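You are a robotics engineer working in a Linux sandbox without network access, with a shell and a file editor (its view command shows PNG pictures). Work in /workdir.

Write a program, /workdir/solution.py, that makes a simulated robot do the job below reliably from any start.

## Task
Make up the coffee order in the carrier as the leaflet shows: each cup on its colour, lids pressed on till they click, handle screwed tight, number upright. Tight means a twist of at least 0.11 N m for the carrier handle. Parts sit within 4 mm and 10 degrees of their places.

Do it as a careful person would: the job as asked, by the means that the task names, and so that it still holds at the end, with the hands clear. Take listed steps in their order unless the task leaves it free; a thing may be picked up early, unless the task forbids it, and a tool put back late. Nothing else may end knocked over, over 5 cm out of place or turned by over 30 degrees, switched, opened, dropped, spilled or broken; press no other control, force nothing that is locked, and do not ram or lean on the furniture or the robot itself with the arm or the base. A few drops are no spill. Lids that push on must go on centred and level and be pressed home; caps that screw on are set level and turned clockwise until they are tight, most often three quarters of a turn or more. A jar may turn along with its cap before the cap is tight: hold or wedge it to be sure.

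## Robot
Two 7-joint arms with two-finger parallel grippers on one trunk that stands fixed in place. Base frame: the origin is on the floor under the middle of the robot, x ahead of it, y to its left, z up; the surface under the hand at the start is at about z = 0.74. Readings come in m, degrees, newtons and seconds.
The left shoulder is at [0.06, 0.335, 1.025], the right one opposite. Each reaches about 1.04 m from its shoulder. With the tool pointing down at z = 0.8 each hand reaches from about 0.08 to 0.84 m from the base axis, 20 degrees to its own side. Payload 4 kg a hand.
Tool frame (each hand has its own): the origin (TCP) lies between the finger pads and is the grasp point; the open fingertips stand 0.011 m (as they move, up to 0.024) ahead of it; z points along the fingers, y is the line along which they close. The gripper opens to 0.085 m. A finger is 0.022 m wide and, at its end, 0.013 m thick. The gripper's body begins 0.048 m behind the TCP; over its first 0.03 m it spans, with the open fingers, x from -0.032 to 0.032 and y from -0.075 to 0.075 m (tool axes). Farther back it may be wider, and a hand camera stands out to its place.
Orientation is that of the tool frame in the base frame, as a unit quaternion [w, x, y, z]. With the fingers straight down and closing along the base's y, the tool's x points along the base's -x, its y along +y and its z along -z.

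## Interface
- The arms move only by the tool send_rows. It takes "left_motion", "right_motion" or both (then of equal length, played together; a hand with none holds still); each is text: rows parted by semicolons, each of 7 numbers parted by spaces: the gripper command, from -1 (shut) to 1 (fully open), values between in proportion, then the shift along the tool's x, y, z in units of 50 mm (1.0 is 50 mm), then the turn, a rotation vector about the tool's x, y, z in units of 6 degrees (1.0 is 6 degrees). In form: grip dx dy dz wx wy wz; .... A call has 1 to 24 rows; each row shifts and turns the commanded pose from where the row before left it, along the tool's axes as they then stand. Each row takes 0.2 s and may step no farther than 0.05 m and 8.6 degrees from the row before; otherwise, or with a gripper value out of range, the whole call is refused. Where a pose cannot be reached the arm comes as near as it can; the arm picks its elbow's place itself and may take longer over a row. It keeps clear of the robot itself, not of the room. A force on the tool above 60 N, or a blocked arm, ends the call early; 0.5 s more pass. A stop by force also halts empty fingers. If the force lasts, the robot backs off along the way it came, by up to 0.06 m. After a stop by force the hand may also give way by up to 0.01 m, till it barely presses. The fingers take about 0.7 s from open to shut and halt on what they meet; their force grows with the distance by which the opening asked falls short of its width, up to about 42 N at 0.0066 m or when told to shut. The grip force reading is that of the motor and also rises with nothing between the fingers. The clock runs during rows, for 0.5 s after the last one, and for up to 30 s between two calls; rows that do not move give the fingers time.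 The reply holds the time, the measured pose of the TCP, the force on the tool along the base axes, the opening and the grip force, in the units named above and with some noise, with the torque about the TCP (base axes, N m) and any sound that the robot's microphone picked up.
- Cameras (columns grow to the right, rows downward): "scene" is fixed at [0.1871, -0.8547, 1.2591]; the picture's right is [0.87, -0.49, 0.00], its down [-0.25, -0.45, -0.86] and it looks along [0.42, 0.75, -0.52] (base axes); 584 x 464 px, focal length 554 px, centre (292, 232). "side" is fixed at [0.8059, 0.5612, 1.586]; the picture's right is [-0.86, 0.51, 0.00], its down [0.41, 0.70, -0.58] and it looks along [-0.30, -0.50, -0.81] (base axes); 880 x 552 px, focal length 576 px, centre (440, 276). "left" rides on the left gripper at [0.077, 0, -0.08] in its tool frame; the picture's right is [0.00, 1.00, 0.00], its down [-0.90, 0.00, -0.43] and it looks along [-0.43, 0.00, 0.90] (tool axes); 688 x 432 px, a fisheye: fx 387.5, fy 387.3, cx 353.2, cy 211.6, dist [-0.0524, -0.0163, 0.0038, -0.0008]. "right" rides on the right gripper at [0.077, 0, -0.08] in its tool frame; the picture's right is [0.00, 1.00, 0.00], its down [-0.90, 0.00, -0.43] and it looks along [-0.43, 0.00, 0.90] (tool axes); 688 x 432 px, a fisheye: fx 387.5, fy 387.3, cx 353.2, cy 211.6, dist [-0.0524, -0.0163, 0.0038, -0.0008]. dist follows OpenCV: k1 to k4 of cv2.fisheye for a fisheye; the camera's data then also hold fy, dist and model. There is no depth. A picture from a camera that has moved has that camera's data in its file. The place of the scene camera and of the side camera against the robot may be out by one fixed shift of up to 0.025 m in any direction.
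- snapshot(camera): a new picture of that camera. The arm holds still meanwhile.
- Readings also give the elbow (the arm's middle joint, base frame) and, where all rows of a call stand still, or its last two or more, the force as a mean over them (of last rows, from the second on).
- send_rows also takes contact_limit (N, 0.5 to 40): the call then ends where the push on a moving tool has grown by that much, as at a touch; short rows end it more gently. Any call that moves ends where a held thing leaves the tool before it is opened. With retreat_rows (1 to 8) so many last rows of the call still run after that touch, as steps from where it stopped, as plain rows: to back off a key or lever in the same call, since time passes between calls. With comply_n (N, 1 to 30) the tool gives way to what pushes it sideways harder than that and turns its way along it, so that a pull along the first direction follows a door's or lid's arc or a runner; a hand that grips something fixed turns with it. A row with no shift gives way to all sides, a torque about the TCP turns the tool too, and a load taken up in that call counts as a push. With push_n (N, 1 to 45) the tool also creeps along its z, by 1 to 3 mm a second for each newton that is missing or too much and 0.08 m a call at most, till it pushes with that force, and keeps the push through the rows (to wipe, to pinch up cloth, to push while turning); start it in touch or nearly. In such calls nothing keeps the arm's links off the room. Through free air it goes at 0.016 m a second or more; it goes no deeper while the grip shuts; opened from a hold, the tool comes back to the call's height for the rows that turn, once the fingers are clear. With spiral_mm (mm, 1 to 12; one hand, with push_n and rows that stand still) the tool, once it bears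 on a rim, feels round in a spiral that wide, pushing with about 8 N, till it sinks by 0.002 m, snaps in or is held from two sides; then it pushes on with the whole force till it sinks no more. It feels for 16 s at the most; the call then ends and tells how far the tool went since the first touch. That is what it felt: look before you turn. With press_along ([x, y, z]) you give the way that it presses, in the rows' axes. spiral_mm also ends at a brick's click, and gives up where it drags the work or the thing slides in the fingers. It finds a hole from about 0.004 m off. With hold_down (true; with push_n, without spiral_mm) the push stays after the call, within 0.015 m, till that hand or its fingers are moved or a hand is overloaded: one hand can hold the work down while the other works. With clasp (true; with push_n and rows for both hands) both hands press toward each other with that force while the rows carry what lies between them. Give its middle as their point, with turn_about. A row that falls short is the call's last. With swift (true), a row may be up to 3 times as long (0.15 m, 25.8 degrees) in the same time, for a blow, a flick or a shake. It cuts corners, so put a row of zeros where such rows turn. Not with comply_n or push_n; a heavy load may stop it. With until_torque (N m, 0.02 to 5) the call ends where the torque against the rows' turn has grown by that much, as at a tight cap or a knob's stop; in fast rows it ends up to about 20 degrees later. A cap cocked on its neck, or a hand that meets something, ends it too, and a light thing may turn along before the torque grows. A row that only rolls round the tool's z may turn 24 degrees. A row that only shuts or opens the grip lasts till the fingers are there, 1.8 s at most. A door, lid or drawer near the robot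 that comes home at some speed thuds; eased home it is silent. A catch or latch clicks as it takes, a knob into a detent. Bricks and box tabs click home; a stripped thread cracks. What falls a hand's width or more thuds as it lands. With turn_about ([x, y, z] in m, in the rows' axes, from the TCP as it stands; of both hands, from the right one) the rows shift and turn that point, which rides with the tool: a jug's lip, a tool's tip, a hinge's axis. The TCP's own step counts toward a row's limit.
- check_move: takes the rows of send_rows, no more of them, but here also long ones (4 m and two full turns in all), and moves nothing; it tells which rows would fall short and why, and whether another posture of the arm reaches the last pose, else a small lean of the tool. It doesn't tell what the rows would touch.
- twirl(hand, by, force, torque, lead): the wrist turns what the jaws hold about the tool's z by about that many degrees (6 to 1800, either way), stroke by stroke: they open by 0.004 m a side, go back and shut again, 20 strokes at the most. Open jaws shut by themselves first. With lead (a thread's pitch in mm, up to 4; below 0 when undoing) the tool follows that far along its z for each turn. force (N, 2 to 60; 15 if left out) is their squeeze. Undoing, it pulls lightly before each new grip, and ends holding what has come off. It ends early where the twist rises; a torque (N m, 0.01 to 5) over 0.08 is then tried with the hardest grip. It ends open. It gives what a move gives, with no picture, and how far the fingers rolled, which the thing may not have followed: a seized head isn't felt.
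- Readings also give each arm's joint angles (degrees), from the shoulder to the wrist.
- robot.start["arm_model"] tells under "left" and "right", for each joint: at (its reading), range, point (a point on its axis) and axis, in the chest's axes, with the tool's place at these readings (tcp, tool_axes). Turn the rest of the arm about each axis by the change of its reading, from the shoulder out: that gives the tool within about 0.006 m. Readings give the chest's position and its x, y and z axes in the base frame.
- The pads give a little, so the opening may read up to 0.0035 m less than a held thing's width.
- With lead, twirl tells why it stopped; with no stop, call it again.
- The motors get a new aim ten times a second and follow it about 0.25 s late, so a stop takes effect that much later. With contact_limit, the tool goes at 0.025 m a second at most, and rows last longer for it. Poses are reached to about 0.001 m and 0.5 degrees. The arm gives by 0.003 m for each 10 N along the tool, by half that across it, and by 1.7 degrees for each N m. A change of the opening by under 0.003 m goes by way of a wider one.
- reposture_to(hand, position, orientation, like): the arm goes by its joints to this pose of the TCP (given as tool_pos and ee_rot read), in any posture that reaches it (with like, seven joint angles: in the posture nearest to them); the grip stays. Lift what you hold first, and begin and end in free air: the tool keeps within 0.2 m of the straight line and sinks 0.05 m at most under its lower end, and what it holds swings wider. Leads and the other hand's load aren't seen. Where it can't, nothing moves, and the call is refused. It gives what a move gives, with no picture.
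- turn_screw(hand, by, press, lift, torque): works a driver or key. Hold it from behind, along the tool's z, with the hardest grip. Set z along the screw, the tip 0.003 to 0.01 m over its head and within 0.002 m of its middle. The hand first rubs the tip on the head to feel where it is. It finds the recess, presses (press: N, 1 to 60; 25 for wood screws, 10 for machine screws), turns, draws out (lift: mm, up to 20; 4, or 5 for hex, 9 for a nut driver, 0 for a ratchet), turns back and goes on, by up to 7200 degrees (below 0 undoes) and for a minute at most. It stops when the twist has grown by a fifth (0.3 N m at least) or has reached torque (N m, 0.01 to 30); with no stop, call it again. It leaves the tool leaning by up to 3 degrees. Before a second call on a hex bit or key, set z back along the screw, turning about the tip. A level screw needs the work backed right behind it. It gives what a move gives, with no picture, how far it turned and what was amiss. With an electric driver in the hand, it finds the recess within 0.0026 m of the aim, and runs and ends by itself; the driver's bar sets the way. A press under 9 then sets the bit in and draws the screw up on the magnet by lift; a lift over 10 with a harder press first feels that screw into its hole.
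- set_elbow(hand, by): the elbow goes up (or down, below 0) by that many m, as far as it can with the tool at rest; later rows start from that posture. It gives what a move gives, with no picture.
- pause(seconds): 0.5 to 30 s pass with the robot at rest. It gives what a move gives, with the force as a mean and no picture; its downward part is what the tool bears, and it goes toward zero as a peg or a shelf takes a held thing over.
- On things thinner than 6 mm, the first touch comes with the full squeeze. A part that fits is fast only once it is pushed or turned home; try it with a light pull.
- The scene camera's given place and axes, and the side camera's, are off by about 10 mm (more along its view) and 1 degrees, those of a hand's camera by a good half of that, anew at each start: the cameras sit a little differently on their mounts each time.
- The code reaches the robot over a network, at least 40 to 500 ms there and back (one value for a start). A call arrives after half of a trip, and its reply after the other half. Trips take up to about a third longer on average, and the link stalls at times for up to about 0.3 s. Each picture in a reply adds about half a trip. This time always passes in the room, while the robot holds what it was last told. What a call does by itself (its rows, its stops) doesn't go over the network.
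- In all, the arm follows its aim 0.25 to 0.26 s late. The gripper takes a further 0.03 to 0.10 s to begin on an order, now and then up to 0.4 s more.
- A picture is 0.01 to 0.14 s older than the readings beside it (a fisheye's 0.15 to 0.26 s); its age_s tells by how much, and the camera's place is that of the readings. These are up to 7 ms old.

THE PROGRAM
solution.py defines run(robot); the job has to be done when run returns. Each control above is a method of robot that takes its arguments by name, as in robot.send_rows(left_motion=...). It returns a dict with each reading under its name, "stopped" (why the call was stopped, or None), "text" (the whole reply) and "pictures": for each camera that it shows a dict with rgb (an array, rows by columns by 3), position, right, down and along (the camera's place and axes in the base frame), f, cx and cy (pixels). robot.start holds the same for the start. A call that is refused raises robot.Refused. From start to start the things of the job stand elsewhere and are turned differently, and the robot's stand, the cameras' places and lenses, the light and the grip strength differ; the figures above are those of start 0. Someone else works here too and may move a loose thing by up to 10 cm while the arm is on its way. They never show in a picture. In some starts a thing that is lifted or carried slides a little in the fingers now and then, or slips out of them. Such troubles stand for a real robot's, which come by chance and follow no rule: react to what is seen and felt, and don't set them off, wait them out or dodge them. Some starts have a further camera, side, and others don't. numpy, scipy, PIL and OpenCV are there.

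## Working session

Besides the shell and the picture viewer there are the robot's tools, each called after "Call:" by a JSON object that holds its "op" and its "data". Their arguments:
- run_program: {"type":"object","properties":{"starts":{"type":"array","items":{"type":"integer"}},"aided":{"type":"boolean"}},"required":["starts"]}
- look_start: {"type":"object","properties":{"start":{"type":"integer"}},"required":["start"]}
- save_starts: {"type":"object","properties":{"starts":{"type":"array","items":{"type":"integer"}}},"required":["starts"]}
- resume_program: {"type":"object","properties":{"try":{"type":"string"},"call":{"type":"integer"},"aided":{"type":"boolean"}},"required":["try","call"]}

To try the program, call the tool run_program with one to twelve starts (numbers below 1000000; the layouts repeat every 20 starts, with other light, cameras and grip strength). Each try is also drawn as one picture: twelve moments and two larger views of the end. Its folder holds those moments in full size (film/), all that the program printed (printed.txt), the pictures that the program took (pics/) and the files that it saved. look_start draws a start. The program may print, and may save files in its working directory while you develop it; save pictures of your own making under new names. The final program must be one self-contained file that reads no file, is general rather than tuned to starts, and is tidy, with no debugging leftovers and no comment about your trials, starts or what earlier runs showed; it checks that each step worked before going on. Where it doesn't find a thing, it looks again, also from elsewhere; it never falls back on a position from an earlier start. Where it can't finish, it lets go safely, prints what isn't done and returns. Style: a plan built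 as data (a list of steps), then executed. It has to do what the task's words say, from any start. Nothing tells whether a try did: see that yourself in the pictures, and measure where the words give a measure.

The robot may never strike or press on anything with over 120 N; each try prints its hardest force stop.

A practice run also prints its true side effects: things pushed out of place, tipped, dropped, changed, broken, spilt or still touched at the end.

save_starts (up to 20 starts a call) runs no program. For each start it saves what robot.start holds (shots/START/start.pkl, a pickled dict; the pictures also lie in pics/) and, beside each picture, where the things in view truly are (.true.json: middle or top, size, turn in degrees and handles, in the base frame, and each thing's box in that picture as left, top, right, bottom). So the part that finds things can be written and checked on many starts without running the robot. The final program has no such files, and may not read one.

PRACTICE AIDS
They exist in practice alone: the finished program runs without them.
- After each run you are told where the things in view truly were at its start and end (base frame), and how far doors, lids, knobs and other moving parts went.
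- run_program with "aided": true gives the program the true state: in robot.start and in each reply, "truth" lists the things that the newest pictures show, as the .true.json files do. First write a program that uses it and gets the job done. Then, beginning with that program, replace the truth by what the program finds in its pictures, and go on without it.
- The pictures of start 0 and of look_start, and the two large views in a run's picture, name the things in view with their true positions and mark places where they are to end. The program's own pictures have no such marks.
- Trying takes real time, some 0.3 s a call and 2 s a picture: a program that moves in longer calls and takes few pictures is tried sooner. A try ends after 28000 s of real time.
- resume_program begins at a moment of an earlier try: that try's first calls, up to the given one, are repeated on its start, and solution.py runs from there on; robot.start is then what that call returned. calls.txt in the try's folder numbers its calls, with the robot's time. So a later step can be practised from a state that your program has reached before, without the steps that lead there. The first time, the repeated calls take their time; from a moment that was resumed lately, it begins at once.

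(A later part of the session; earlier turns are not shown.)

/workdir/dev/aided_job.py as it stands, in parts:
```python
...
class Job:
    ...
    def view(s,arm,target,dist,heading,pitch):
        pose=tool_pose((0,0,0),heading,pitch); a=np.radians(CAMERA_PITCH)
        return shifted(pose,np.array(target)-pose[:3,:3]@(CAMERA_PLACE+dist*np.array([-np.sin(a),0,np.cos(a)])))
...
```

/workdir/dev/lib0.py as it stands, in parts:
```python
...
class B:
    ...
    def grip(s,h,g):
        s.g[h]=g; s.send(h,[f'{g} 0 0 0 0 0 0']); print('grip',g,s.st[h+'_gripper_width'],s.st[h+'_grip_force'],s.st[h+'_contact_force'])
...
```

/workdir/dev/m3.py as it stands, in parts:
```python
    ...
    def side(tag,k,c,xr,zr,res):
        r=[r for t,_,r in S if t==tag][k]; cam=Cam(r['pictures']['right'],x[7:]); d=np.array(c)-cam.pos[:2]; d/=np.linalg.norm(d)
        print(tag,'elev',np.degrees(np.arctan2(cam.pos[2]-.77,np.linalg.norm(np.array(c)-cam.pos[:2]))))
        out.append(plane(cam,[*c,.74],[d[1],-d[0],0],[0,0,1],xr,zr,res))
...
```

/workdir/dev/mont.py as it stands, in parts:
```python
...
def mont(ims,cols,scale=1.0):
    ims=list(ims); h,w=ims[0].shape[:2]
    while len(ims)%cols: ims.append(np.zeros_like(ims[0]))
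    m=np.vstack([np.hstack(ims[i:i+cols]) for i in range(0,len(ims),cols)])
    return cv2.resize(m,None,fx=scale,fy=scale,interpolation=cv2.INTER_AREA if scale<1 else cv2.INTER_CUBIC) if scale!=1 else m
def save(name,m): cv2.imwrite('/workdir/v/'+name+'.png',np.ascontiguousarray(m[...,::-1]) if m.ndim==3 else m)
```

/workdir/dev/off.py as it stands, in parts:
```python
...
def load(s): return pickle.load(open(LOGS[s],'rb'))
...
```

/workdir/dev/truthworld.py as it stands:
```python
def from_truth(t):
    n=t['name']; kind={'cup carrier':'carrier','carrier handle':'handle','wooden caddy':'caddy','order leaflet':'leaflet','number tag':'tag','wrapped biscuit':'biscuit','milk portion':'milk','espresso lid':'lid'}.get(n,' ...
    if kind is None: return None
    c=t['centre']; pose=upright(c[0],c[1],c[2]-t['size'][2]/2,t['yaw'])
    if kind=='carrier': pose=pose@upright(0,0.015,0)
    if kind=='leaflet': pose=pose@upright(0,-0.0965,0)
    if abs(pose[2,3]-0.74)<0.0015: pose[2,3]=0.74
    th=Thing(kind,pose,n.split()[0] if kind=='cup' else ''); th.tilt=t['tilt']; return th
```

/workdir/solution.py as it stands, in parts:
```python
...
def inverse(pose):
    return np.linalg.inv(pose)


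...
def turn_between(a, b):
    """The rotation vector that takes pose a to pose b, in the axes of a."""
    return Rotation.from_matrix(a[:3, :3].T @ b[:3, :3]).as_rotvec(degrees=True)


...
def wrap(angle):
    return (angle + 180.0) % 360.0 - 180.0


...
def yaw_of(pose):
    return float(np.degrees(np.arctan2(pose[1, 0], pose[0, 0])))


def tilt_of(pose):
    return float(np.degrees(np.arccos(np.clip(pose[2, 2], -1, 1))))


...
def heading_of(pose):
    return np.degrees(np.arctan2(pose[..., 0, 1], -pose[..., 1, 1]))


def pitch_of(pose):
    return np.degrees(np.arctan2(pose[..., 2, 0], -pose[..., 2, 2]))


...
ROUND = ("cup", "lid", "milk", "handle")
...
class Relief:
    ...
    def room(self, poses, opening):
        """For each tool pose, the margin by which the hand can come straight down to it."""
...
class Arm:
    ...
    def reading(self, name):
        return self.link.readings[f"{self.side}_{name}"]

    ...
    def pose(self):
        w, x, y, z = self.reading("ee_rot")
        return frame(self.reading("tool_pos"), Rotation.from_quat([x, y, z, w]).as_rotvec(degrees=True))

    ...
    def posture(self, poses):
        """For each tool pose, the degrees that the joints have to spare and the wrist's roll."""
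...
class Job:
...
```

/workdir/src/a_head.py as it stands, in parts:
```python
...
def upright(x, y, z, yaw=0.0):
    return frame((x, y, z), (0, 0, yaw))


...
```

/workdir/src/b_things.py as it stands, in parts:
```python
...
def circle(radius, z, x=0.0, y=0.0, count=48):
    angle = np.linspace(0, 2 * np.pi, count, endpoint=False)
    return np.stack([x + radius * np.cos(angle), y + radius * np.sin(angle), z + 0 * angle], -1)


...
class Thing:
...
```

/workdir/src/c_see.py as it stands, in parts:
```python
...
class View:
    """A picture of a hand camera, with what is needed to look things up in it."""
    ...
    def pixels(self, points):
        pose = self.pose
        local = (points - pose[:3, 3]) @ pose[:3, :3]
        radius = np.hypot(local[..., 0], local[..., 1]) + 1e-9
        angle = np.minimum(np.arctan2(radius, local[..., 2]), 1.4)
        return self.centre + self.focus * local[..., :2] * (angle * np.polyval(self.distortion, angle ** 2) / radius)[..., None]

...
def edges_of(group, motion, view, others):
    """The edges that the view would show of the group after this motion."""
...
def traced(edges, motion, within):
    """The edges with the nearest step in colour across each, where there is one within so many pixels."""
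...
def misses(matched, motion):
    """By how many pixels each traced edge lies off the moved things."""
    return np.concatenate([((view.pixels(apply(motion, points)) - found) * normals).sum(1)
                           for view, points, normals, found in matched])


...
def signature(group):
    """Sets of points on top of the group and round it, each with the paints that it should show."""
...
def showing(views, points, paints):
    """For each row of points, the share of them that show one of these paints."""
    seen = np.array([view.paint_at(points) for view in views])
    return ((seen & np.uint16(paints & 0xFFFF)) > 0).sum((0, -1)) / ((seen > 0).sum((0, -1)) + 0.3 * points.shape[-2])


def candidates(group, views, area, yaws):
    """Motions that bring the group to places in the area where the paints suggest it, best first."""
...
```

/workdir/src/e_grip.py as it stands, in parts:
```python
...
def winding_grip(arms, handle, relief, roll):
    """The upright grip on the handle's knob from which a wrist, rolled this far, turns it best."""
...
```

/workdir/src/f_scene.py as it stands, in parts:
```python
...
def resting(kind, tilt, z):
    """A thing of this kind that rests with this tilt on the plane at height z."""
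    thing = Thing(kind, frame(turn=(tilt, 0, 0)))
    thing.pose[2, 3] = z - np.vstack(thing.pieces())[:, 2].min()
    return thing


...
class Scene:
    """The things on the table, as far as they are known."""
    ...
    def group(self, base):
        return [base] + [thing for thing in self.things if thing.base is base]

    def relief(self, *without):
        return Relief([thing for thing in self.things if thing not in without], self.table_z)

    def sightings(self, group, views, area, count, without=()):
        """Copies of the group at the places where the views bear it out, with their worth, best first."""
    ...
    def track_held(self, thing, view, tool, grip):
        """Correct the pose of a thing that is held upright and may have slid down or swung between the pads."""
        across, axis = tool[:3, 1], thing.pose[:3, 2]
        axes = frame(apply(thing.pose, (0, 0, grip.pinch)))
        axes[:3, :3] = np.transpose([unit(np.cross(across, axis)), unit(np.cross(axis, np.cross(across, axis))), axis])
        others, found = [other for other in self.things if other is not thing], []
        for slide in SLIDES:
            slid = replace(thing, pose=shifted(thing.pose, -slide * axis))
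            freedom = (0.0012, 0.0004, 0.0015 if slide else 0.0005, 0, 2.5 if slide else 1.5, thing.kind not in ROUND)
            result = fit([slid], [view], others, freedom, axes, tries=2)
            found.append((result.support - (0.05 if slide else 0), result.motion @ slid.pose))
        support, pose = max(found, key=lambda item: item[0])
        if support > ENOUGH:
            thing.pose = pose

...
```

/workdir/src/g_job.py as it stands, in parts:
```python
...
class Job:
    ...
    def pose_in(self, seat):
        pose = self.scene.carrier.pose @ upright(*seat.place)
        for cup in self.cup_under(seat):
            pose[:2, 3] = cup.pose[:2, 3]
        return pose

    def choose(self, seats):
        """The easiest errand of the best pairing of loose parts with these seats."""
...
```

```bash
cd /workdir; python - <<'EOF'
p='/workdir/src/f_scene.py'; s=open(p).read()
old=s[s.index("            found.append((result.support - (0.05 if slide"):s.index("        support, pose = max(found")]
new='''            pose = result.motion @ slid.pose
            if not slide or thing.pose[2, 3] - pose[2, 3] > 0.0015:
                found.append((result.support - (0.04 if slide else 0), pose))
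'''
s=s.replace(old,new); open(p,'w').write(s)
EOF
cat > dev/hook.py <<'EOF'


# ---- development hook (logging only)
import pickle, builtins, time, traceback
_LOG = open('verbose.txt', 'w'); _SHOTS = []; _S = {}
def _v(*a):
    _LOG.write(' '.join(map(str, a)) + '\n'); _LOG.flush()
def print(*a):
    _v('!!', _S['job'].link.readings['clock'], *a); builtins.print(*a)
def _mm(v): return np.round(np.asarray(v) * 1000, 1)
_KINDS = {'cup carrier': 'carrier', 'carrier handle': 'handle', 'wooden caddy': 'caddy', 'order leaflet': 'leaflet', 'number tag': 'tag', 'wrapped biscuit': 'biscuit', 'milk portion': 'milk', 'espresso lid': 'lid'}
def _err(thing):
    tr = [t for t in _S.get('truth', []) if _KINDS.get(t['name'], 'cup' if 'espresso cup' in t['name'] else '') == thing.kind]
    if not tr: return ''
    t = min(tr, key=lambda t: np.linalg.norm(t['centre'] - thing.middle))
    return f"err {_mm(thing.middle - t['centre'])} tilt {tilt_of(thing.pose):.1f}/{t['tilt']}" + ('' if thing.kind in ROUND else f" yaw {wrap(yaw_of(thing.pose) - t['yaw']):.1f}") + ('' if thing.colour in t['name'] else ' WRONG COLOUR')
def _wrap(cls, name, after=None, before=None):
    f = getattr(cls, name)
    def g(self, *a, **k):
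        pre = before(self, *a, **k) if before else None
        r = f(self, *a, **k)
        if after: after(self, r, pre, *a, **k)
        return r
    setattr(cls, name, g)
def _call(self, r, pre, control, **k):
    if control == 'snapshot':
        _S['truth'] = r.get('truth', []); j = _S['job']; arm = [a for a in j.arms if a.side == k['camera']][0]
        _SHOTS.append(dict(n=len(_SHOTS), clock=self.readings['clock'], side=arm.side, pic=r['pictures'][arm.side], truth=r.get('truth'), tool=arm.pose, width=arm.width, mount=arm.mount, calibrated=arm.calibrated, table_z=j.scene.table_z,
            other=[(a.pose, a.width) for a in j.arms if a is not arm][0], hold=arm.hold if arm.load else None, errand=j.errand and j.scene.things.index(j.errand.thing),
            things=[(t.kind, t.pose.copy(), t.colour, t.base and j.scene.things.index(t.base), t.placed) for t in j.scene.things]))
        _v('  look', len(_SHOTS) - 1, arm.side, self.readings['clock'], np.round(arm.pose[:3, 3], 3), f'h{heading_of(arm.pose):.0f} p{pitch_of(arm.pose):.0f}')
    ex = [l[:90] for l in r['text'].split('\n') if not l.startswith(('left_', 'right_', 'chest', 'clock', 'taken', 'left joints', 'right joints', 'stops so far'))]
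    if ex and not (control == 'check_move' and 'short' not in r['text']): _v('    >', control, self.readings['clock'], [e.split('the force on the tool changed')[0] for e in ex])
_wrap(Link, 'call', _call)
_fit = fit
def fit(*a, **k):
    r = _fit(*a, **k); _S.setdefault('sup', []).append(round(r.support, 2)); return r
def _pre(self, thing, *a, **k): _S['sup'] = []; return thing.middle
def _post(tag): return lambda self, r, pre, thing, *a, **k: _v('    ', tag, thing.name, r, _S['sup'], 'by', _mm(thing.middle - pre), _err(thing))
for _n in ('track', 'track_held', 'find_again'): _wrap(Scene, _n, _post(_n), _pre)
_cal = calibrate
def calibrate(arm, views, *a):
    r = _cal(arm, views, *a); _v('  calibrated', arm.side, len(views), round(r.support, 2), _mm(arm.mount[:3, 3]), np.round(turn_between(np.eye(4), arm.mount), 2)); return r
_wrap(Scene, 'take_stock', lambda self, r, pre, *a: _v('  stock', r, round(self.table_z, 4), ' '.join(f'{t.name}{np.round(t.middle, 3)}' for t in self.things)))
_wrap(Job, 'choose', lambda self, r, pre, *a: _v(r.thing.name, '->', r.seat.colour, r.seat.place, r.transfer.arm.side, f'p{pitch_of(r.transfer.take):.0f} score {r.transfer.score:.1f}', self.link.readings['clock']))
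_wrap(Job, 'seize', lambda self, r, pre, arm, *a: _v('    gripped', arm.width, arm.reading('grip_force')))
_wrap(Job, 'lower', lambda self, r, pre, e: _v('    lowered', _mm((e.transfer.arm.pose @ e.transfer.arm.hold - self.pose_in(e.seat))[:3, 3]), self.link.readings['clock']))
_wrap(Job, 'twist', lambda self, r, pre, arm: _v(f'    twist {r:.3f} roll {arm.roll:.0f}', arm.reading('contact_force'), np.round(arm.pose[:3, 3], 4)))
_wrap(Job, '__init__', lambda self, *a: _S.update(job=self))
_run = run
def run(robot):
    try: _run(robot)
    except Exception: _v(traceback.format_exc()); raise
    finally: pickle.dump(_SHOTS, open('log.pkl', 'wb'))
EOF
cat > build.sh <<'EOF'
#!/bin/bash
cd /workdir
python - "$1" <<'PY'
import sys
parts=[open(f'src/{n}.py').read().strip('\n') for n in ('a_head','b_things','c_see','d_arm','e_grip','f_scene','g_job')]
text='\n\n\n'.join(parts)+'\n'
open('final.py','w').write(text)
open('solution.py','w').write(text+(open('dev/hook.py').read() if sys.argv[1]=='dev' else ''))
PY
python -m pyflakes final.py 2>/dev/null; python -c "import ast;ast.parse(open('solution.py').read())"; wc -l solution.py
EOF
chmod +x build.sh; ./build.sh dev
cat > dev/t_plan.py <<'EOF'
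import re,pickle,glob,json,time,sys
exec(open('/workdir/final.py').read()+open('/workdir/dev/truthworld.py').read())
for st in (map(int,sys.argv[1:]) if sys.argv[1:] else range(20)):
    class R: start=pickle.load(open(f'/workdir/shots/{st}/start.pkl','rb'))
    J=Job(R); th={}
    for f in glob.glob(f'/workdir/shots/{st}/pics/*.true.json'):
        for t in json.load(open(f))['things']: th[(t['name'],tuple(t['centre']))]=t
    J.scene.things=[from_truth(t) for t in th.values()]
    out=[];t0=time.time()
    for step in PLAN:
        if step.action is Job.screw:
            w=winding_grip(J.arms,J.filled[HANDLE_SEAT],J.scene.relief(J.filled[HANDLE_SEAT]),STROKE_ROLL); out.append(f'screw{w.arm.side[0]}{w.arm.posture(w.take[None])[1][0]:.0f}')
        if step.action is not Job.fill: continue
        while empty:=[s for s in step.seats if s not in J.filled]:
            try: e=J.choose(empty)
            except Exception as x: out.append(f'{empty[0].kind} NONE {x!r}'); break
            a=e.transfer; rel=J.scene.relief(e.thing); put=J.pose_in(e.seat)@a.spin@inverse(e.thing.pose)@a.take
            out.append(f"{e.thing.kind[0]}{a.arm.side[0].upper()}{pitch_of(a.take):.0f}:{rel.room(a.take[None],a.grip.opening)[0]*1000:.0f}/{rel.room(put[None],a.grip.opening)[0]*1000:.0f}")
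            e.thing.pose=J.pose_in(e.seat)@a.spin; e.thing.placed=True; J.filled[e.seat]=e.thing
    print(st,' '.join(out),round(time.time()-t0,1))
EOF
python dev/t_plan.py
```

```text
1554 solution.py
0 hR0:26/26 screwl135 mL-8:18/4 mL20:26/4 cL8:26/26 cL0:26/18 cL0:26/18 cL0:26/18 lR0:26/26 lR0:26/26 lR0:26/26 lR8:26/26 bR0:12/12 bR-8:12/12 tR0:26/12 18.3
1 hR0:26/26 screwl136 mL20:26/4 mR20:26/2 cL-8:26/26 cR0:26/18 cL-20:26/26 cR14:26/8 lR0:26/26 lR0:26/26 lR0:26/26 lR0:26/26 bR8:12/12 bR8:8/12 tR8:26/12 17.8
2 hR0:26/26 screwl135 mL14:26/4 mL-14:26/4 cL0:26/18 cL8:26/26 cL0:26/18 cL0:26/18 lR0:26/26 lR0:26/26 lR0:26/26 lR8:26/26 bR0:12/12 bR0:12/12 tR0:26/12 18.1
3 hR0:26/26 screwl132 mL-14:26/4 mR-14:26/4 cL0:26/18 cR-8:26/26 cL0:26/18 cL-14:26/8 lR0:26/26 lR0:26/26 lR-8:26/26 lR-20:26/26 bR0:12/12 bR0:12/12 tR0:26/12 17.9
4 hL0:26/26 screwl133 mL14:26/4 mL-14:26/4 cL-8:26/26 cL0:26/18 cL8:26/26 cL8:26/26 lR0:26/26 lR0:26/26 lR0:26/26 lL0:26/26 bR0:12/12 bR0:8/12 tR0:26/12 17.7
5 hL-14:26/26 screwr133 mL14:26/4 mL-14:26/4 cL0:26/18 cL0:26/18 cL0:26/18 cL0:26/18 lR0:26/26 lR0:26/26 lR0:26/26 lR0:26/26 bR0:12/12 bR0:26/12 tR0:26/12 18.2
6 hR-8:26/26 screwl138 mL-14:26/4 mL14:26/4 cL8:26/26 cL0:26/18 cL0:26/18 cL8:26/26 lR0:26/26 lL0:26/26 lR-8:26/26 lL0:26/26 bR0:12/12 bR0:26/12 tR0:26/12 18.9
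7 hR0:26/26 screwr132 mL-14:26/4 mL14:26/4 cL8:26/26 cL0:26/18 cL0:26/18 cL0:26/18 lR0:26/26 lR0:26/26 lR0:26/26 lR0:26/26 bR0:12/12 bR0:12/12 tR0:26/12 19.0
8 hL0:26/26 screwl138 mL14:26/4 mL-14:26/4 cL8:26/26 cL8:26/26 cL0:26/18 cR0:26/18 lR0:26/26 lR0:26/26 lR8:26/26 lR20:26/26 bR0:12/12 bR0:12/12 tR0:26/12 18.9
9 hR0:26/26 screwl136 mL14:26/4 mL-14:26/4 cL0:26/18 cL0:26/18 cL-8:26/26 cL0:26/18 lR0:26/26 lR0:26/26 lL0:26/26 lR14:26/26 bR0:12/12 bR0:12/12 tR0:26/12 18.6
10 hR0:26/26 screwr133 mL14:26/4 mL-14:26/4 cL0:26/18 cL0:26/18 cL0:26/18 cL-8:26/12 lR0:26/26 lR0:26/26 lR-8:26/26 lR0:26/26 bR0:12/12 bR0:12/12 tR0:26/12 19.1
11 hR0:26/26 screwl140 mL14:26/4 mL-14:26/4 cL0:26/18 cL0:26/18 cL0:26/18 cL8:26/26 lR0:26/26 lR8:26/26 lR8:26/26 lR-20:26/26 bR0:12/12 bR0:12/12 tR0:26/12 17.9
12 hR0:26/26 screwl136 mL-14:26/4 mL14:26/4 cL0:26/18 cL0:26/18 cL8:26/26 cL0:26/18 lR0:26/26 lR0:26/26 lR0:26/26 lR8:26/26 bR0:12/12 bR0:12/12 tR0:26/12 18.0
13 hL-14:26/26 screwl136 mL14:26/4 mL-14:26/4 cL0:26/18 cL0:26/18 cL0:26/18 cL0:26/18 lR0:26/26 lR0:26/26 lR-8:26/26 lR-8:26/26 bR0:12/12 bR0:12/12 tR0:26/12 17.8
14 hR0:26/26 screwl131 mL-14:26/4 mL14:26/4 cL0:26/18 cL8:26/26 cL-8:26/26 cL0:26/18 lR0:26/26 lR0:26/26 lR0:26/26 lR8:26/26 bR0:12/12 bR0:12/12 tR0:26/12 17.4
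15 hR0:26/26 screwl138 mL-14:26/4 mR-14:26/4 cL0:26/18 cL0:26/18 cR-27:26/26 cL20:26/4 lR0:26/26 lR0:26/26 lR0:26/26 lR0:26/26 bR0:12/12 bR0:12/12 tR0:26/12 18.1
16 hR0:26/26 screwl139 mL-14:26/4 mL14:26/4 cL0:26/18 cL0:26/18 cL0:26/18 cL0:26/18 lR0:26/26 lR0:26/26 lR0:26/26 lR8:26/26 bR0:12/12 bR0:12/12 tR0:26/12 18.2
17 hR-8:26/26 screwl138 mL-14:26/4 mR-14:26/4 cL-8:26/26 cL0:26/18 cR0:26/18 cL-14:26/26 lR0:26/26 lR0:26/26 lR0:26/26 lR-20:26/26 bR0:12/12 bR0:12/12 tR0:26/12 18.1
18 hR0:26/26 screwl133 mL14:26/4 mL-14:26/4 cL0:26/18 cL0:26/18 cL0:26/18 cL0:26/18 lR0:26/26 lR0:26/26 lR0:26/26 lR8:26/26 bR8:12/12 bR8:12/12 tR8:26/12 18.1
19 hR0:26/26 screwl136 mL-14:26/4 mL14:26/4 cL0:26/18 cL0:26/18 cL-8:26/26 cR-8:26/26 lR0:26/26 lR0:26/26 lR0:26/26 lR8:26/26 bR0:12/12 bR0:12/12 tR0:26/12 18.2
```

Call:
{"op": "run_program", "data": {"starts": [0], "aided": true}}

```text
start 0: the program ran to its end; ended at 879 s after 627 calls; force stops 0; side effects: none; picture: runs/010_start0/film.png
truly, at the start (base frame, m): cup carrier middle [0.506, -0.026, 0.754], turned 103.0 degrees; red espresso cup middle [0.428, 0.201, 0.771], turned -167.0 degrees; green espresso cup middle [0.576, 0.294, 0.771], turned -146.0 degrees; blue espresso cup middle [0.458, 0.308, 0.771], turned -167.0 degrees; yellow espresso cup middle [0.723, 0.374, 0.771], turned -81.0 degrees; milk portion middle [0.508, 0.207, 0.753], turned -25.0 degrees; wrapped biscuit middle [0.685, -0.218, 0.784], turned -90.0 degrees; milk portion middle [0.854, 0.284, 0.753], turned -169.0 degrees; wrapped biscuit middle [0.685, -0.283, 0.784], turned -90.0 degrees; number tag middle [0.685, -0.146, 0.784], turned -90.0 degrees; espresso lid middle [0.445, -0.465, 0.748], turned 127.0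 degrees; espresso lid middle [0.741, -0.444, 0.748], turned 50.0 degrees; espresso lid middle [0.439, -0.279, 0.748], turned 72.0 degrees; espresso lid middle [0.616, -0.409, 0.748], turned -145.0 degrees; carrier handle middle [0.513, -0.255, 0.797], turned 66.0 degrees; wooden caddy middle [0.685, -0.188, 0.755], turned -90.0 degrees
truly, at the end (base frame, m): cup carrier middle [0.477, -0.041, 0.754], turned -9.0 degrees; red espresso cup middle [0.428, 0.201, 0.771], turned -167.0 degrees; green espresso cup middle [0.576, 0.294, 0.771], turned -146.0 degrees; blue espresso cup middle [0.458, 0.308, 0.771], turned -167.0 degrees; yellow espresso cup middle [0.723, 0.374, 0.771], turned -81.0 degrees; milk portion middle [0.508, 0.207, 0.753], turned -25.0 degrees; wrapped biscuit middle [0.685, -0.218, 0.784], turned -90.0 degrees; milk portion middle [0.854, 0.284, 0.753], turned -169.0 degrees; wrapped biscuit middle [0.685, -0.283, 0.784], turned -90.0 degrees; number tag middle [0.685, -0.146, 0.784], turned -90.0 degrees; espresso lid middle [0.445, -0.465, 0.748], turned 127.0 degrees; espresso lid middle [0.741, -0.444, 0.748], turned 50.0 degrees; espresso lid middle [0.439, -0.279, 0.748], turned 72.0 degrees; espresso lid middle [0.616, -0.409, 0.748], turned -145.0 degrees; carrier handle middle [0.479, -0.027, 0.809], turned -21.0 degrees; wooden caddy middle [0.685, -0.188, 0.755], turned -90.0 degrees
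find the carrier: the carrier is not to be seen
find the carrier: the carrier is not to be seen
screw the handle tight: the handle does not get tight
screw the handle tight: the handle does not get tight
screw the handle tight: the right hand has no clear way
withdraw: the right hand has no clear way
Not done: screw the handle tight; put in the milk portions; put each cup on its colour; press the lids on; put in the biscuits; put in the number tag; check the finished order.
```

```bash
cd /workdir; cut -c1-190 runs/010_start0/verbose.txt | sed -n 1,150p
```

```text
  look 0 left 15.4 [0.328 0.13  1.055] h-0 p25
  look 1 left 19.2 [0.628 0.131 1.056] h0 p25
  look 2 left 22.6 [0.648 0.421 1.056] h-0 p25
  look 3 left 26.2 [0.348 0.419 1.057] h-0 p25
  look 4 right 32.9 [ 0.329 -0.131  1.054] h-0 p25
  look 5 right 36.5 [ 0.629 -0.13   1.054] h-0 p25
  look 6 right 40.0 [ 0.648 -0.42   1.053] h0 p25
  look 7 right 43.7 [ 0.345 -0.418  1.055] h0 p25
!! 43.7 find the carrier: the carrier is not to be seen
  look 8 left 56.2 [0.336 0.107 1.054] h40 p25
  look 9 left 59.6 [0.636 0.11  1.057] h40 p25
  look 10 left 63.0 [0.655 0.401 1.056] h40 p25
  look 11 left 66.5 [0.356 0.4   1.054] h40 p25
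  look 12 right 74.2 [ 0.336 -0.108  1.056] h-40 p25
  look 13 right 77.7 [ 0.633 -0.111  1.055] h-40 p25
  look 14 right 81.2 [ 0.655 -0.399  1.055] h-40 p25
  look 15 right 85.0 [ 0.359 -0.399  1.054] h-40 p25
!! 85.0 find the carrier: the carrier is not to be seen
  look 16 left 96.9 [0.335 0.151 1.057] h-40 p25
  look 17 left 100.6 [0.636 0.15  1.053] h-40 p25
  look 18 left 104.1 [0.658 0.44  1.055] h-40 p25
  look 19 left 107.6 [0.353 0.442 1.056] h-40 p25
  look 20 right 115.5 [ 0.334 -0.151  1.054] h40 p25
  look 21 right 120.0 [ 0.636 -0.15   1.053] h40 p25
  look 22 right 123.5 [ 0.656 -0.441  1.056] h40 p25
  look 23 right 127.1 [ 0.356 -0.442  1.055] h40 p25
  look 24 right 140.8 [ 0.519 -0.066  0.918] h-70 p0
  look 25 right 145.4 [ 0.501 -0.031  0.914] h15 p15
  look 26 right 149.9 [0.495 0.035 0.972] h100 p0
  look 27 right 154.3 [ 0.454 -0.034  0.915] h-175 p-5
  calibrated right 4 0.92 [-1.3 -3.4 -0.3] [-0.4  -0.44  0.24]
  look 28 left 170.7 [ 0.476 -0.048  0.919] h-145 p0
  look 29 left 175.4 [ 0.503 -0.021  0.912] h-60 p15
  look 30 left 179.8 [0.564 0.001 0.973] h25 p-0
  look 31 left 184.1 [0.487 0.023 0.914] h110 p-5
  calibrated left 4 0.94 [ 4.5  3.4 -9.5] [-0.69 -0.18 -0.37]
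     find_again leaflet True [0.68, 0.22, 0.14, 0.5] by [-6.1  8.9 -0.4] 
  stock True 0.7396 carrier[ 0.506 -0.026  0.754] leaflet[ 0.895 -0.064  0.872] caddy[ 0.684 -0.188  0.756] tag[ 0.685 -0.146  0.784] biscuit[ 0.684 -0.218  0.784] biscuit[ 0.684 -0.283  0.7
handle ->  (0, 0, 0.017) right p0 score 6.7 184.1
  look 32 right 216.8 [ 0.514 -0.256  0.91 ] h40 p0
     track handle True [0.67] by [-0.7 -0.2 -0. ] err [-0.5 -1.   0.1] tilt 0.0/0
  look 33 right 219.2 [ 0.512 -0.257  0.891] h40 p-0
     track handle True [0.6] by [0.  0.4 0.3] err [-0.5 -0.7  0.4] tilt 0.0/0
    gripped 0.0375 40.9
  look 34 right 229.6 [ 0.491 -0.029  0.923] h64 p1
     track_held handle None [0.7, 0.67, 0.64, 0.34, 0.32] by [ 0.   0.3 -0. ] err [ 0.3 -0.9  0.4] tilt 0.8/1
     track carrier True [0.89] by [-0.7 -0.8 -0.1] err [-0.6 -0.6 -0. ] tilt 0.0/0 yaw 0.5
    > send_rows 236.4 ['stopped in row 6 (right hand): ']
    lowered [0.1 0.5 0.3] 236.4
  look 35 right 239.2 [ 0.491 -0.03   0.907] h63 p-1
     track carrier True [0.82] by [-0.4 -0.1  0.4] err [-0.  -0.6  0.4] tilt 0.0/0 yaw 0.5
     track handle True [0.73] by [ 0.1 -0.4  0.3] err [-0.4 -1.1 -0.3] tilt 0.0/0
  look 36 right 246.5 [ 0.491 -0.03   0.91 ] h-156 p-0
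     track carrier True [0.83] by [-0.5  0.1 -0.2] err [-0.5 -0.6  0.2] tilt 0.0/0 yaw 0.5
     track handle True [0.71] by [-0.1  0.   0.1] err [-1.  -0.9 -0.4] tilt 0.0/0
  look 37 right 249.1 [ 0.489 -0.03   0.908] h-156 p-0
     track carrier True [0.83] by [0.4 0.1 0.2] err [-0.  -0.5  0.4] tilt 0.0/0 yaw 0.5
     track handle True [0.69] by [-0.1  0.   0. ] err [-0.6 -0.9 -0.2] tilt 0.0/0
    gripped 0.0382 40.8
    twist 0.020 roll 76 [-1.0, -1.7, 6.6] [ 0.4907 -0.03    0.8726]
    twist -0.010 roll -29 [-2.8, -1.0, 8.7] [ 0.4909 -0.0296  0.872 ]
    twist 0.030 roll -128 [-1.8, -0.8, 6.1] [ 0.4912 -0.0298  0.8714]
    twist 0.000 roll -133 [-1.7, -1.6, 8.1] [ 0.4913 -0.0298  0.8713]
  look 38 right 275.0 [ 0.491 -0.03   0.902] h-146 p-0
  look 39 right 288.1 [ 0.491 -0.03   0.909] h-157 p0
     track carrier True [0.84] by [ 0.2 -0.6  0.1] err [-0.8 -1.1  0.5] tilt 0.0/0 yaw 0.6
     track handle True [0.69] by [-0.1 -0.   0.1] err [-0.5 -0.5  0.3] tilt 0.0/0
  look 40 right 290.6 [ 0.49  -0.03   0.906] h-156 p0
     track carrier True [0.84] by [-0.2  0.3 -0. ] err [-1.  -0.8  0.5] tilt 0.0/0 yaw 0.7
     track handle True [0.72] by [-0.1 -0.1  0.1] err [-0.7 -0.3  0.3] tilt 0.0/0
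    gripped 0.0374 40.9
    twist -0.010 roll 76 [-1.1, 0.3, 8.1] [ 0.4913 -0.0296  0.8707]
    twist 0.030 roll -30 [0.6, 0.5, 6.8] [ 0.4914 -0.0304  0.87  ]
    twist 0.000 roll -128 [-1.4, 0.1, 6.8] [ 0.4907 -0.0302  0.8694]
    twist 0.010 roll -133 [-3.0, 0.2, 8.1] [ 0.4907 -0.0302  0.8694]
  look 41 right 316.3 [ 0.491 -0.03   0.9  ] h-146 p-0
  look 42 right 329.3 [ 0.49  -0.031  0.909] h-157 p0
     track carrier True [0.83] by [ 0.3 -0.7 -0.3] err [-0.7 -1.4  0.2] tilt 0.0/0 yaw 0.6
     track handle True [0.71] by [ 0.  0. -0.] err [-0.5 -0.9  0.3] tilt 0.0/0
  look 43 right 332.2 [ 0.491 -0.031  0.905] h-156 p0
     track carrier True [0.83] by [0.1 0.3 0.1] err [-0.6 -1.1  0.2] tilt 0.0/0 yaw 0.6
     track handle True [0.71] by [-0. -0. -0.] err [-0.3 -0.7  0.3] tilt 0.0/0
    gripped 0.038 41.0
    twist 0.010 roll 76 [-0.2, 0.8, 6.7] [ 0.4912 -0.0298  0.8694]
    twist 0.010 roll -30 [-2.0, -0.5, 8.7] [ 0.4918 -0.0299  0.8688]
    twist 0.020 roll -128 [-2.1, 0.5, 5.8] [ 0.4915 -0.0301  0.8682]
    twist -0.010 roll -133 [-1.9, -0.2, 8.2] [ 0.4916 -0.0301  0.8681]
  look 44 right 358.2 [ 0.491 -0.03   0.899] h-147 p-1
  look 45 right 371.2 [ 0.491 -0.03   0.909] h-156 p0
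     track carrier True [0.84] by [ 0.3 -0.2  0.2] err [-0.3 -1.3  0.5] tilt 0.0/0 yaw 0.6
     track handle True [0.69] by [-0.1  0.   0. ] err [-1.1 -0.8  0.9] tilt 0.0/0
  look 46 right 373.9 [ 0.491 -0.031  0.904] h-156 p0
     track carrier True [0.83] by [ 0.   0.1 -0.1] err [-0.2 -1.2  0.4] tilt 0.0/0 yaw 0.6
     track handle True [0.72] by [-0. -0. -0.] err [-1.1 -0.8  0.8] tilt 0.0/0
    gripped 0.0378 40.8
    > send_rows 380.9 ['stopped in row 4 (right hand): the torque grew by the amount asked; the commanded pose is ']
    twist -0.040 roll 166 [-0.4, 1.3, -0.4] [ 0.4915 -0.0301  0.8675]
    > send_rows 382.0 ['stopped in row 2 (right hand): the torque grew by the amount asked; the commanded pose is ']
    twist -0.080 roll 165 [-0.8, 0.8, 1.1] [ 0.4915 -0.03    0.8675]
    > send_rows 383.2 ['stopped in row 2 (right hand): the torque grew by the amount asked; the commanded pose is ']
    twist -0.050 roll 164 [-1.1, 0.0, 0.0] [ 0.4915 -0.03    0.8675]
    > send_rows 384.2 ['stopped in row 2 (right hand): the torque grew by the amount asked; the commanded pose is ']
    twist -0.100 roll 163 [-0.3, -0.5, 1.0] [ 0.4915 -0.03    0.8675]
    > send_rows 385.3 ['stopped in row 2 (right hand): the torque grew by the amount asked; the commanded pose is ']
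    twist -0.080 roll 162 [-0.1, -0.5, 0.7] [ 0.4916 -0.03    0.8675]
    > send_rows 386.5 ['stopped in row 2 (right hand): the torque grew by the amount asked; the commanded pose is ']
    twist -0.120 roll 161 [-0.4, -0.3, 1.0] [ 0.4915 -0.0299  0.8675]
    > send_rows 387.6 ['stopped in row 2 (right hand): the torque grew by the amount asked; the commanded pose is ']
    twist -0.090 roll 161 [-0.1, 0.1, 1.4] [ 0.4916 -0.03    0.8675]
    > send_rows 388.7 ['stopped in row 2 (right hand): the torque grew by the amount asked; the commanded pose is ']
    twist -0.150 roll 160 [-0.4, -0.4, 0.9] [ 0.4916 -0.0299  0.8674]
    > send_rows 389.8 ['stopped in row 2 (right hand): the torque grew by the amount asked; the commanded pose is ']
    twist -0.020 roll 160 [-1.1, 0.5, 0.3] [ 0.4916 -0.03    0.8674]
    > send_rows 390.9 ['stopped in row 2 (right hand): the torque grew by the amount asked; the commanded pose is ']
    twist -0.150 roll 159 [-1.0, 0.3, 0.2] [ 0.4916 -0.03    0.8674]
    > send_rows 392.0 ['stopped in row 2 (right hand): the torque grew by the amount asked; the commanded pose is ']
    twist -0.170 roll 159 [-0.9, -0.9, 0.5] [ 0.4915 -0.0299  0.8674]
    > send_rows 393.1 ['stopped in row 2 (right hand): the torque grew by the amount asked; the commanded pose is ']
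    twist -0.120 roll 158 [-0.3, -0.2, 1.1] [ 0.4915 -0.03    0.8674]
    > send_rows 394.2 ['stopped in row 2 (right hand): the torque grew by the amount asked; the commanded pose is ']
    twist -0.140 roll 158 [-1.4, -1.2, 0.8] [ 0.4915 -0.03    0.8674]
    > send_rows 395.3 ['stopped in row 2 (right hand): the torque grew by the amount asked; the commanded pose is ']
    twist -0.100 roll 157 [-0.9, -1.3, 0.7] [ 0.4915 -0.0301  0.8674]
    > send_rows 396.4 ['stopped in row 2 (right hand): the torque grew by the amount asked; the commanded pose is ']
    twist -0.190 roll 156 [-0.7, 0.9, 0.7] [ 0.4914 -0.0301  0.8674]
    > send_rows 397.5 ['stopped in row 2 (right hand): the torque grew by the amount asked; the commanded pose is ']
    twist -0.180 roll 154 [0.1, 0.3, 0.3] [ 0.4917 -0.0301  0.8674]
    > send_rows 398.6 ['stopped in row 2 (right hand): the torque grew by the amount asked; the commanded pose is ']
    twist -0.120 roll 154 [-0.1, 0.6, 0.9] [ 0.492  -0.0302  0.8674]
    > send_rows 399.7 ['stopped in row 2 (right hand): the torque grew by the amount asked; the commanded pose is ']
    twist -0.140 roll 153 [0.9, -0.4, 0.1] [ 0.4922 -0.0306  0.8674]
    > send_rows 400.8 ['stopped in row 2 (right hand): the torque grew by the amount asked; the commanded pose is ']
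    twist -0.090 roll 152 [0.8, 0.0, 0.4] [ 0.4923 -0.0305  0.8673]
    > send_rows 401.8 ['stopped in row 2 (right hand): the torque grew by the amount asked; the commanded pose is ']
    twist -0.090 roll 151 [0.5, -0.5, -0.7] [ 0.4924 -0.0307  0.8673]
  look 47 right 404.7 [ 0.492 -0.03   0.903] h169 p-1
  look 48 right 408.8 [ 0.491 -0.031  0.909] h-156 p0
     track carrier True [0.83] by [-0.5 -0.8 -0. ] err [-0.7 -1.   0.4] tilt 0.0/0 yaw -0.3
     track handle True [0.66] by [ 0.   0.  -0.1] err [-0.6 -1.6  0.6] tilt 0.0/0
  look 49 right 411.6 [ 0.49  -0.032  0.903] h-156 p-0
     track carrier True [0.84] by [-0.1  0.3 -0.1] err [-0.9 -0.8  0.3] tilt 0.0/0 yaw -0.3
     track handle True [0.73] by [-0.  -0.1 -0. ] err [-0.8 -1.3  0.5] tilt 0.0/0
    gripped 0.0379 41.1
    > send_rows 418.1 ['stopped in row 2 (right hand): the torque grew by the amount asked; the commanded pose is ']
    twist -0.140 roll 175 [-0.3, 0.1, 1.2] [ 0.4903 -0.0307  0.8684]
    > send_rows 419.2 ['stopped in row 2 (right hand): the torque grew by the amount asked; the commanded pose is ']
    twist -0.100 roll 174 [0.3, 0.2, 0.3] [ 0.4905 -0.0307  0.8683]
    > send_rows 420.3 ['stopped in row 2 (right hand): the torque grew by the amount asked; the commanded pose is ']
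    twist -0.100 roll 173 [0.5, 0.1, 0.6] [ 0.4908 -0.0307  0.8682]
    > send_rows 421.4 ['stopped in row 2 (right hand): the torque grew by the amount asked; the commanded pose is ']
```

```bash
cd /workdir; grep -v 'twist\|torque grew' runs/010_start0/verbose.txt | tail -n 22 | cut -c1-260
cat > dev/off2.py <<'EOF'
import pickle,glob,sys,time,json
sys.path.insert(0,'/workdir/dev')
from mont import *
exec(compile(open('/workdir/final.py').read(),'final.py','exec'))
exec(open('/workdir/dev/truthworld.py').read())
np.set_printoptions(precision=3,suppress=True,linewidth=180)
class FA:
    def __init__(s,pose=None,width=None): s.mount=np.eye(4); s.calibrated=False; s.pose=pose; s.width=width
def load(run): return pickle.load(open(glob.glob(f'/workdir/runs/{run}/log.pkl')[0],'rb'))
def mkview(e,mount=None,L=None):
    a=FA(e['tool'],e['width']); a.mount=e['mount']; a.calibrated=e['calibrated']
    v=View(e['pic'],a,[a,FA(*e['other'])])
    if L is not None: a.mount=[x for x in L if x['side']==e['side']][-1]['mount']; a.calibrated=True
    return v
def scene_of(e):
    S=Scene(); S.table_z=e['table_z']; S.things=[Thing(k,p.copy(),c,None,pl) for k,p,c,b,pl in e['things']]
    for t,x in zip(S.things,e['things']): t.base=None if x[3] is None else S.things[x[3]]
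    return S
def draw(view,group,others,half=70,zoom=3,col=(255,0,255)):
    I=np.eye(4); ed=edges_of(group,I,view,[o for o in others if o not in group]); tr=traced(ed,I,2.0) if len(ed.points) else None
    o=view.pixels(group[0].middle)-half; M=np.array([[zoom,0,-o[0]*zoom],[0,zoom,-o[1]*zoom]])
    im=cv2.warpAffine(np.uint8(view.rgb*(0.6+0.4*view.clear[...,None])),M,(int(round(2*half*zoom)),)*2,flags=cv2.INTER_CUBIC)
    for p in view.pixels(ed.points): cv2.circle(im,np.int32((p-o)*zoom*16).tolist(),20,col,-1,cv2.LINE_AA,4)
    if tr:
        for p,m in zip(view.pixels(tr.points),misses([tr],I)):
            if abs(m)<1.2: cv2.circle(im,np.int32((p-o)*zoom*16).tolist(),20,(0,255,0),-1,cv2.LINE_AA,4)
    return im
PAL={0:(40,40,60),TABLE:(225,215,170),WHITE:(255,255,255),BLACK:(0,0,0),BROWN:(150,100,50),COFFEE:(80,40,20),ORANGE:(255,140,0),RED:(255,0,0),GREEN:(0,180,0),BLUE:(0,0,255),YELLOW:(255,255,0)}
def painted(v):
    im=np.zeros(v.rgb.shape,np.uint8)
    for k,c in PAL.items(): im[v.paints==k]=c
    return im
_fit=fit; SUP=[]
def fit(group,*a,**k):
    r=_fit(group,*a,**k); SUP.append(round(r.support,2)); return r
EOF
cat dev/mont.py
cat > dev/t1.py <<'EOF'
from off2 import *
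L=load('010_start0')
for a in (0,8,16):
    V=[mkview(e) for e in L[a:a+8]]; S=Scene(); SUP.clear()
    g=[resting('carrier',0,0.74)]
    print([(round(l,3),np.round((m@g[0].pose)[:2,3],3),round(yaw_of(m))) for l,m in islice(candidates(g,V,TABLE_AREA,np.arange(0,360,4.)),4)])
    print([(w,c[0].middle) for w,c in S.sightings(g,V,TABLE_AREA,1)],SUP)
V=[mkview(e) for e in L[0:8]]
save(mont([x for i in (0,1,4) for x in (np.uint8(V[i].rgb),painted(V[i]))],2),'t1')
EOF
python dev/t1.py
```

```text
    > send_rows 863.9 ['right hand out of reach, approached as far as the arm can: row 1 (row 1: joint 3, 7 at its']
    > send_rows 864.9 ['right hand out of reach, approached as far as the arm can: row 1 (row 1: joint 3, 7 at its']
  look 83 right 867.8 [ 0.478 -0.025  0.902] h-153 p-0
    > check_move 869.4 ['right hand would fall short: row 1 (row 1: joint 3, 7 at its end (1 is at the shoulder); s']
    > check_move 869.4 ['right hand would fall short: row 1 (row 1: joint 3, 7 at its end (1 is at the shoulder); s']
    > check_move 869.4 ['right hand would fall short: row 1 (row 1: joint 3, 7 at its end (1 is at the shoulder); s']
    > check_move 869.4 ['right hand would fall short: row 1 (row 1: joint 3, 7 at its end (1 is at the shoulder); s']
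    > check_move 869.4 ['right hand would fall short: row 1 (row 1: joint 3, 7 at its end (1 is at the shoulder); s']
    > check_move 869.4 ['right hand would fall short: row 1 (row 1: joint 3, 7 at its end (1 is at the shoulder); s']
    > check_move 869.4 ['right hand would fall short: row 1 (row 1: joint 3, 7 at its end (1 is at the shoulder); s']
    > check_move 869.4 ['right hand would fall short: row 1 (row 1: joint 3, 7 at its end (1 is at the shoulder); s']
!! 869.4 screw the handle tight: the right hand has no clear way
    > check_move 876.0 ['right hand would fall short: row 1 (row 1: joint 3, 7 at its end (1 is at the shoulder); s']
    > check_move 876.0 ['right hand would fall short: row 1 (row 1: joint 3, 7 at its end (1 is at the shoulder); s']
    > check_move 876.0 ['right hand would fall short: row 1 (row 1: joint 3, 7 at its end (1 is at the shoulder); s']
    > check_move 876.0 ['right hand would fall short: row 1 (row 1: joint 3, 7 at its end (1 is at the shoulder); s']
    > check_move 876.0 ['right hand would fall short: row 1 (row 1: joint 3, 7 at its end (1 is at the shoulder); s']
    > check_move 876.0 ['right hand would fall short: row 1 (row 1: joint 3, 7 at its end (1 is at the shoulder); s']
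    > check_move 876.0 ['right hand would fall short: row 1 (row 1: joint 3, 7 at its end (1 is at the shoulder); s']
    > check_move 876.0 ['right hand would fall short: row 1 (row 1: joint 3, 7 at its end (1 is at the shoulder); s']
!! 876.0 withdraw: the right hand has no clear way
!! 876.0 Not done: screw the handle tight; put in the milk portions; put each cup on its colour; press the lids on; put in the biscuits; put in the number tag; check the finished order.
import pickle,sys,numpy as np,cv2
def mont(ims,cols,scale=1.0):
    ims=list(ims); h,w=ims[0].shape[:2]
    while len(ims)%cols: ims.append(np.zeros_like(ims[0]))
    m=np.vstack([np.hstack(ims[i:i+cols]) for i in range(0,len(ims),cols)])
    return cv2.resize(m,None,fx=scale,fy=scale,interpolation=cv2.INTER_AREA if scale<1 else cv2.INTER_CUBIC) if scale!=1 else m
def save(name,m): cv2.imwrite('/workdir/v/'+name+'.png',np.ascontiguousarray(m[...,::-1]) if m.ndim==3 else m)
[(0.17, array([ 0.496, -0.031]), 104)]
[(0.09321667648357082, array([ 0.504, -0.03 ,  0.754]))] [0.55]
[(0.165, array([ 0.488, -0.022]), 100), (0.034, array([ 0.488, -0.047]), 104)]
[(0.09035500991535957, array([ 0.501, -0.029,  0.754]))] [0.55]
[(0.406, array([ 0.496, -0.031]), 104)]
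[(0.22525834583037488, array([ 0.507, -0.029,  0.754]))] [0.55]Traceback (most recent call last):
  File "/workdir/dev/t1.py", line 9, in <module>
    save(mont([x for i in (0,1,4) for x in (np.uint8(V[i].rgb),painted(V[i]))],2),'t1')
    ~~~~^^^^^^^^^^^^^^^^^^^^^^^^^^^^^^^^^^^^^^^^^^^^^^^^^^^^^^^^^^^^^^^^^^^^^^^^^^^^^^^
  File "/workdir/dev/mont.py", line 7, in save
    def save(name,m): cv2.imwrite('/workdir/v/'+name+'.png',np.ascontiguousarray(m[...,::-1]) if m.ndim==3 else m)
                                  ~~~~~~~~~~~~~^~~~~
numpy._core._exceptions._UFuncNoLoopError: ufunc 'add' did not contain a loop with signature matching types (dtype('<U11'), dtype('uint8')) -> None
```

```bash
cd /workdir; cat > dev/t1.py <<'EOF'
from off2 import *
L=load('010_start0')
V=[mkview(e) for e in L[0:8]]
g=[resting('carrier',0,0.74)]; g[0].pose=upright(0.496,-0.031,0.74,104)
for p,pa in signature(g): print(pa,len(p),round(float(showing(V,p[None],pa)[0]),2),[round(float(showing([v],p[None],pa)[0]),2) for v in V])
save('t1',mont([x for i in (0,1,4) for x in (np.uint8(V[i].rgb),painted(V[i]))],2))
EOF
python dev/t1.py
```

```text
8 24 0.81 [0.64, 0.52, 0.58, 0.6, 0.75, 0.52, 0.54, 0.64]
256 7 0.68 [0.55, 0.0, 0.44, 0.44, 0.77, 0.77, 0.55, 0.33]
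128 4 0.76 [0.77, 0.0, 0.0, 0.38, 0.77, 0.0, 0.0, 0.58]
512 5 0.78 [0.77, 0.62, 0.29, 0.62, 0.62, 0.0, 0.62, 0.62]
64 6 0.7 [0.64, 0.0, 0.26, 0.0, 0.77, 0.0, 0.0, 0.64]
1 24 0.73 [0.57, 0.62, 0.15, 0.34, 0.71, 0.53, 0.59, 0.51]
```

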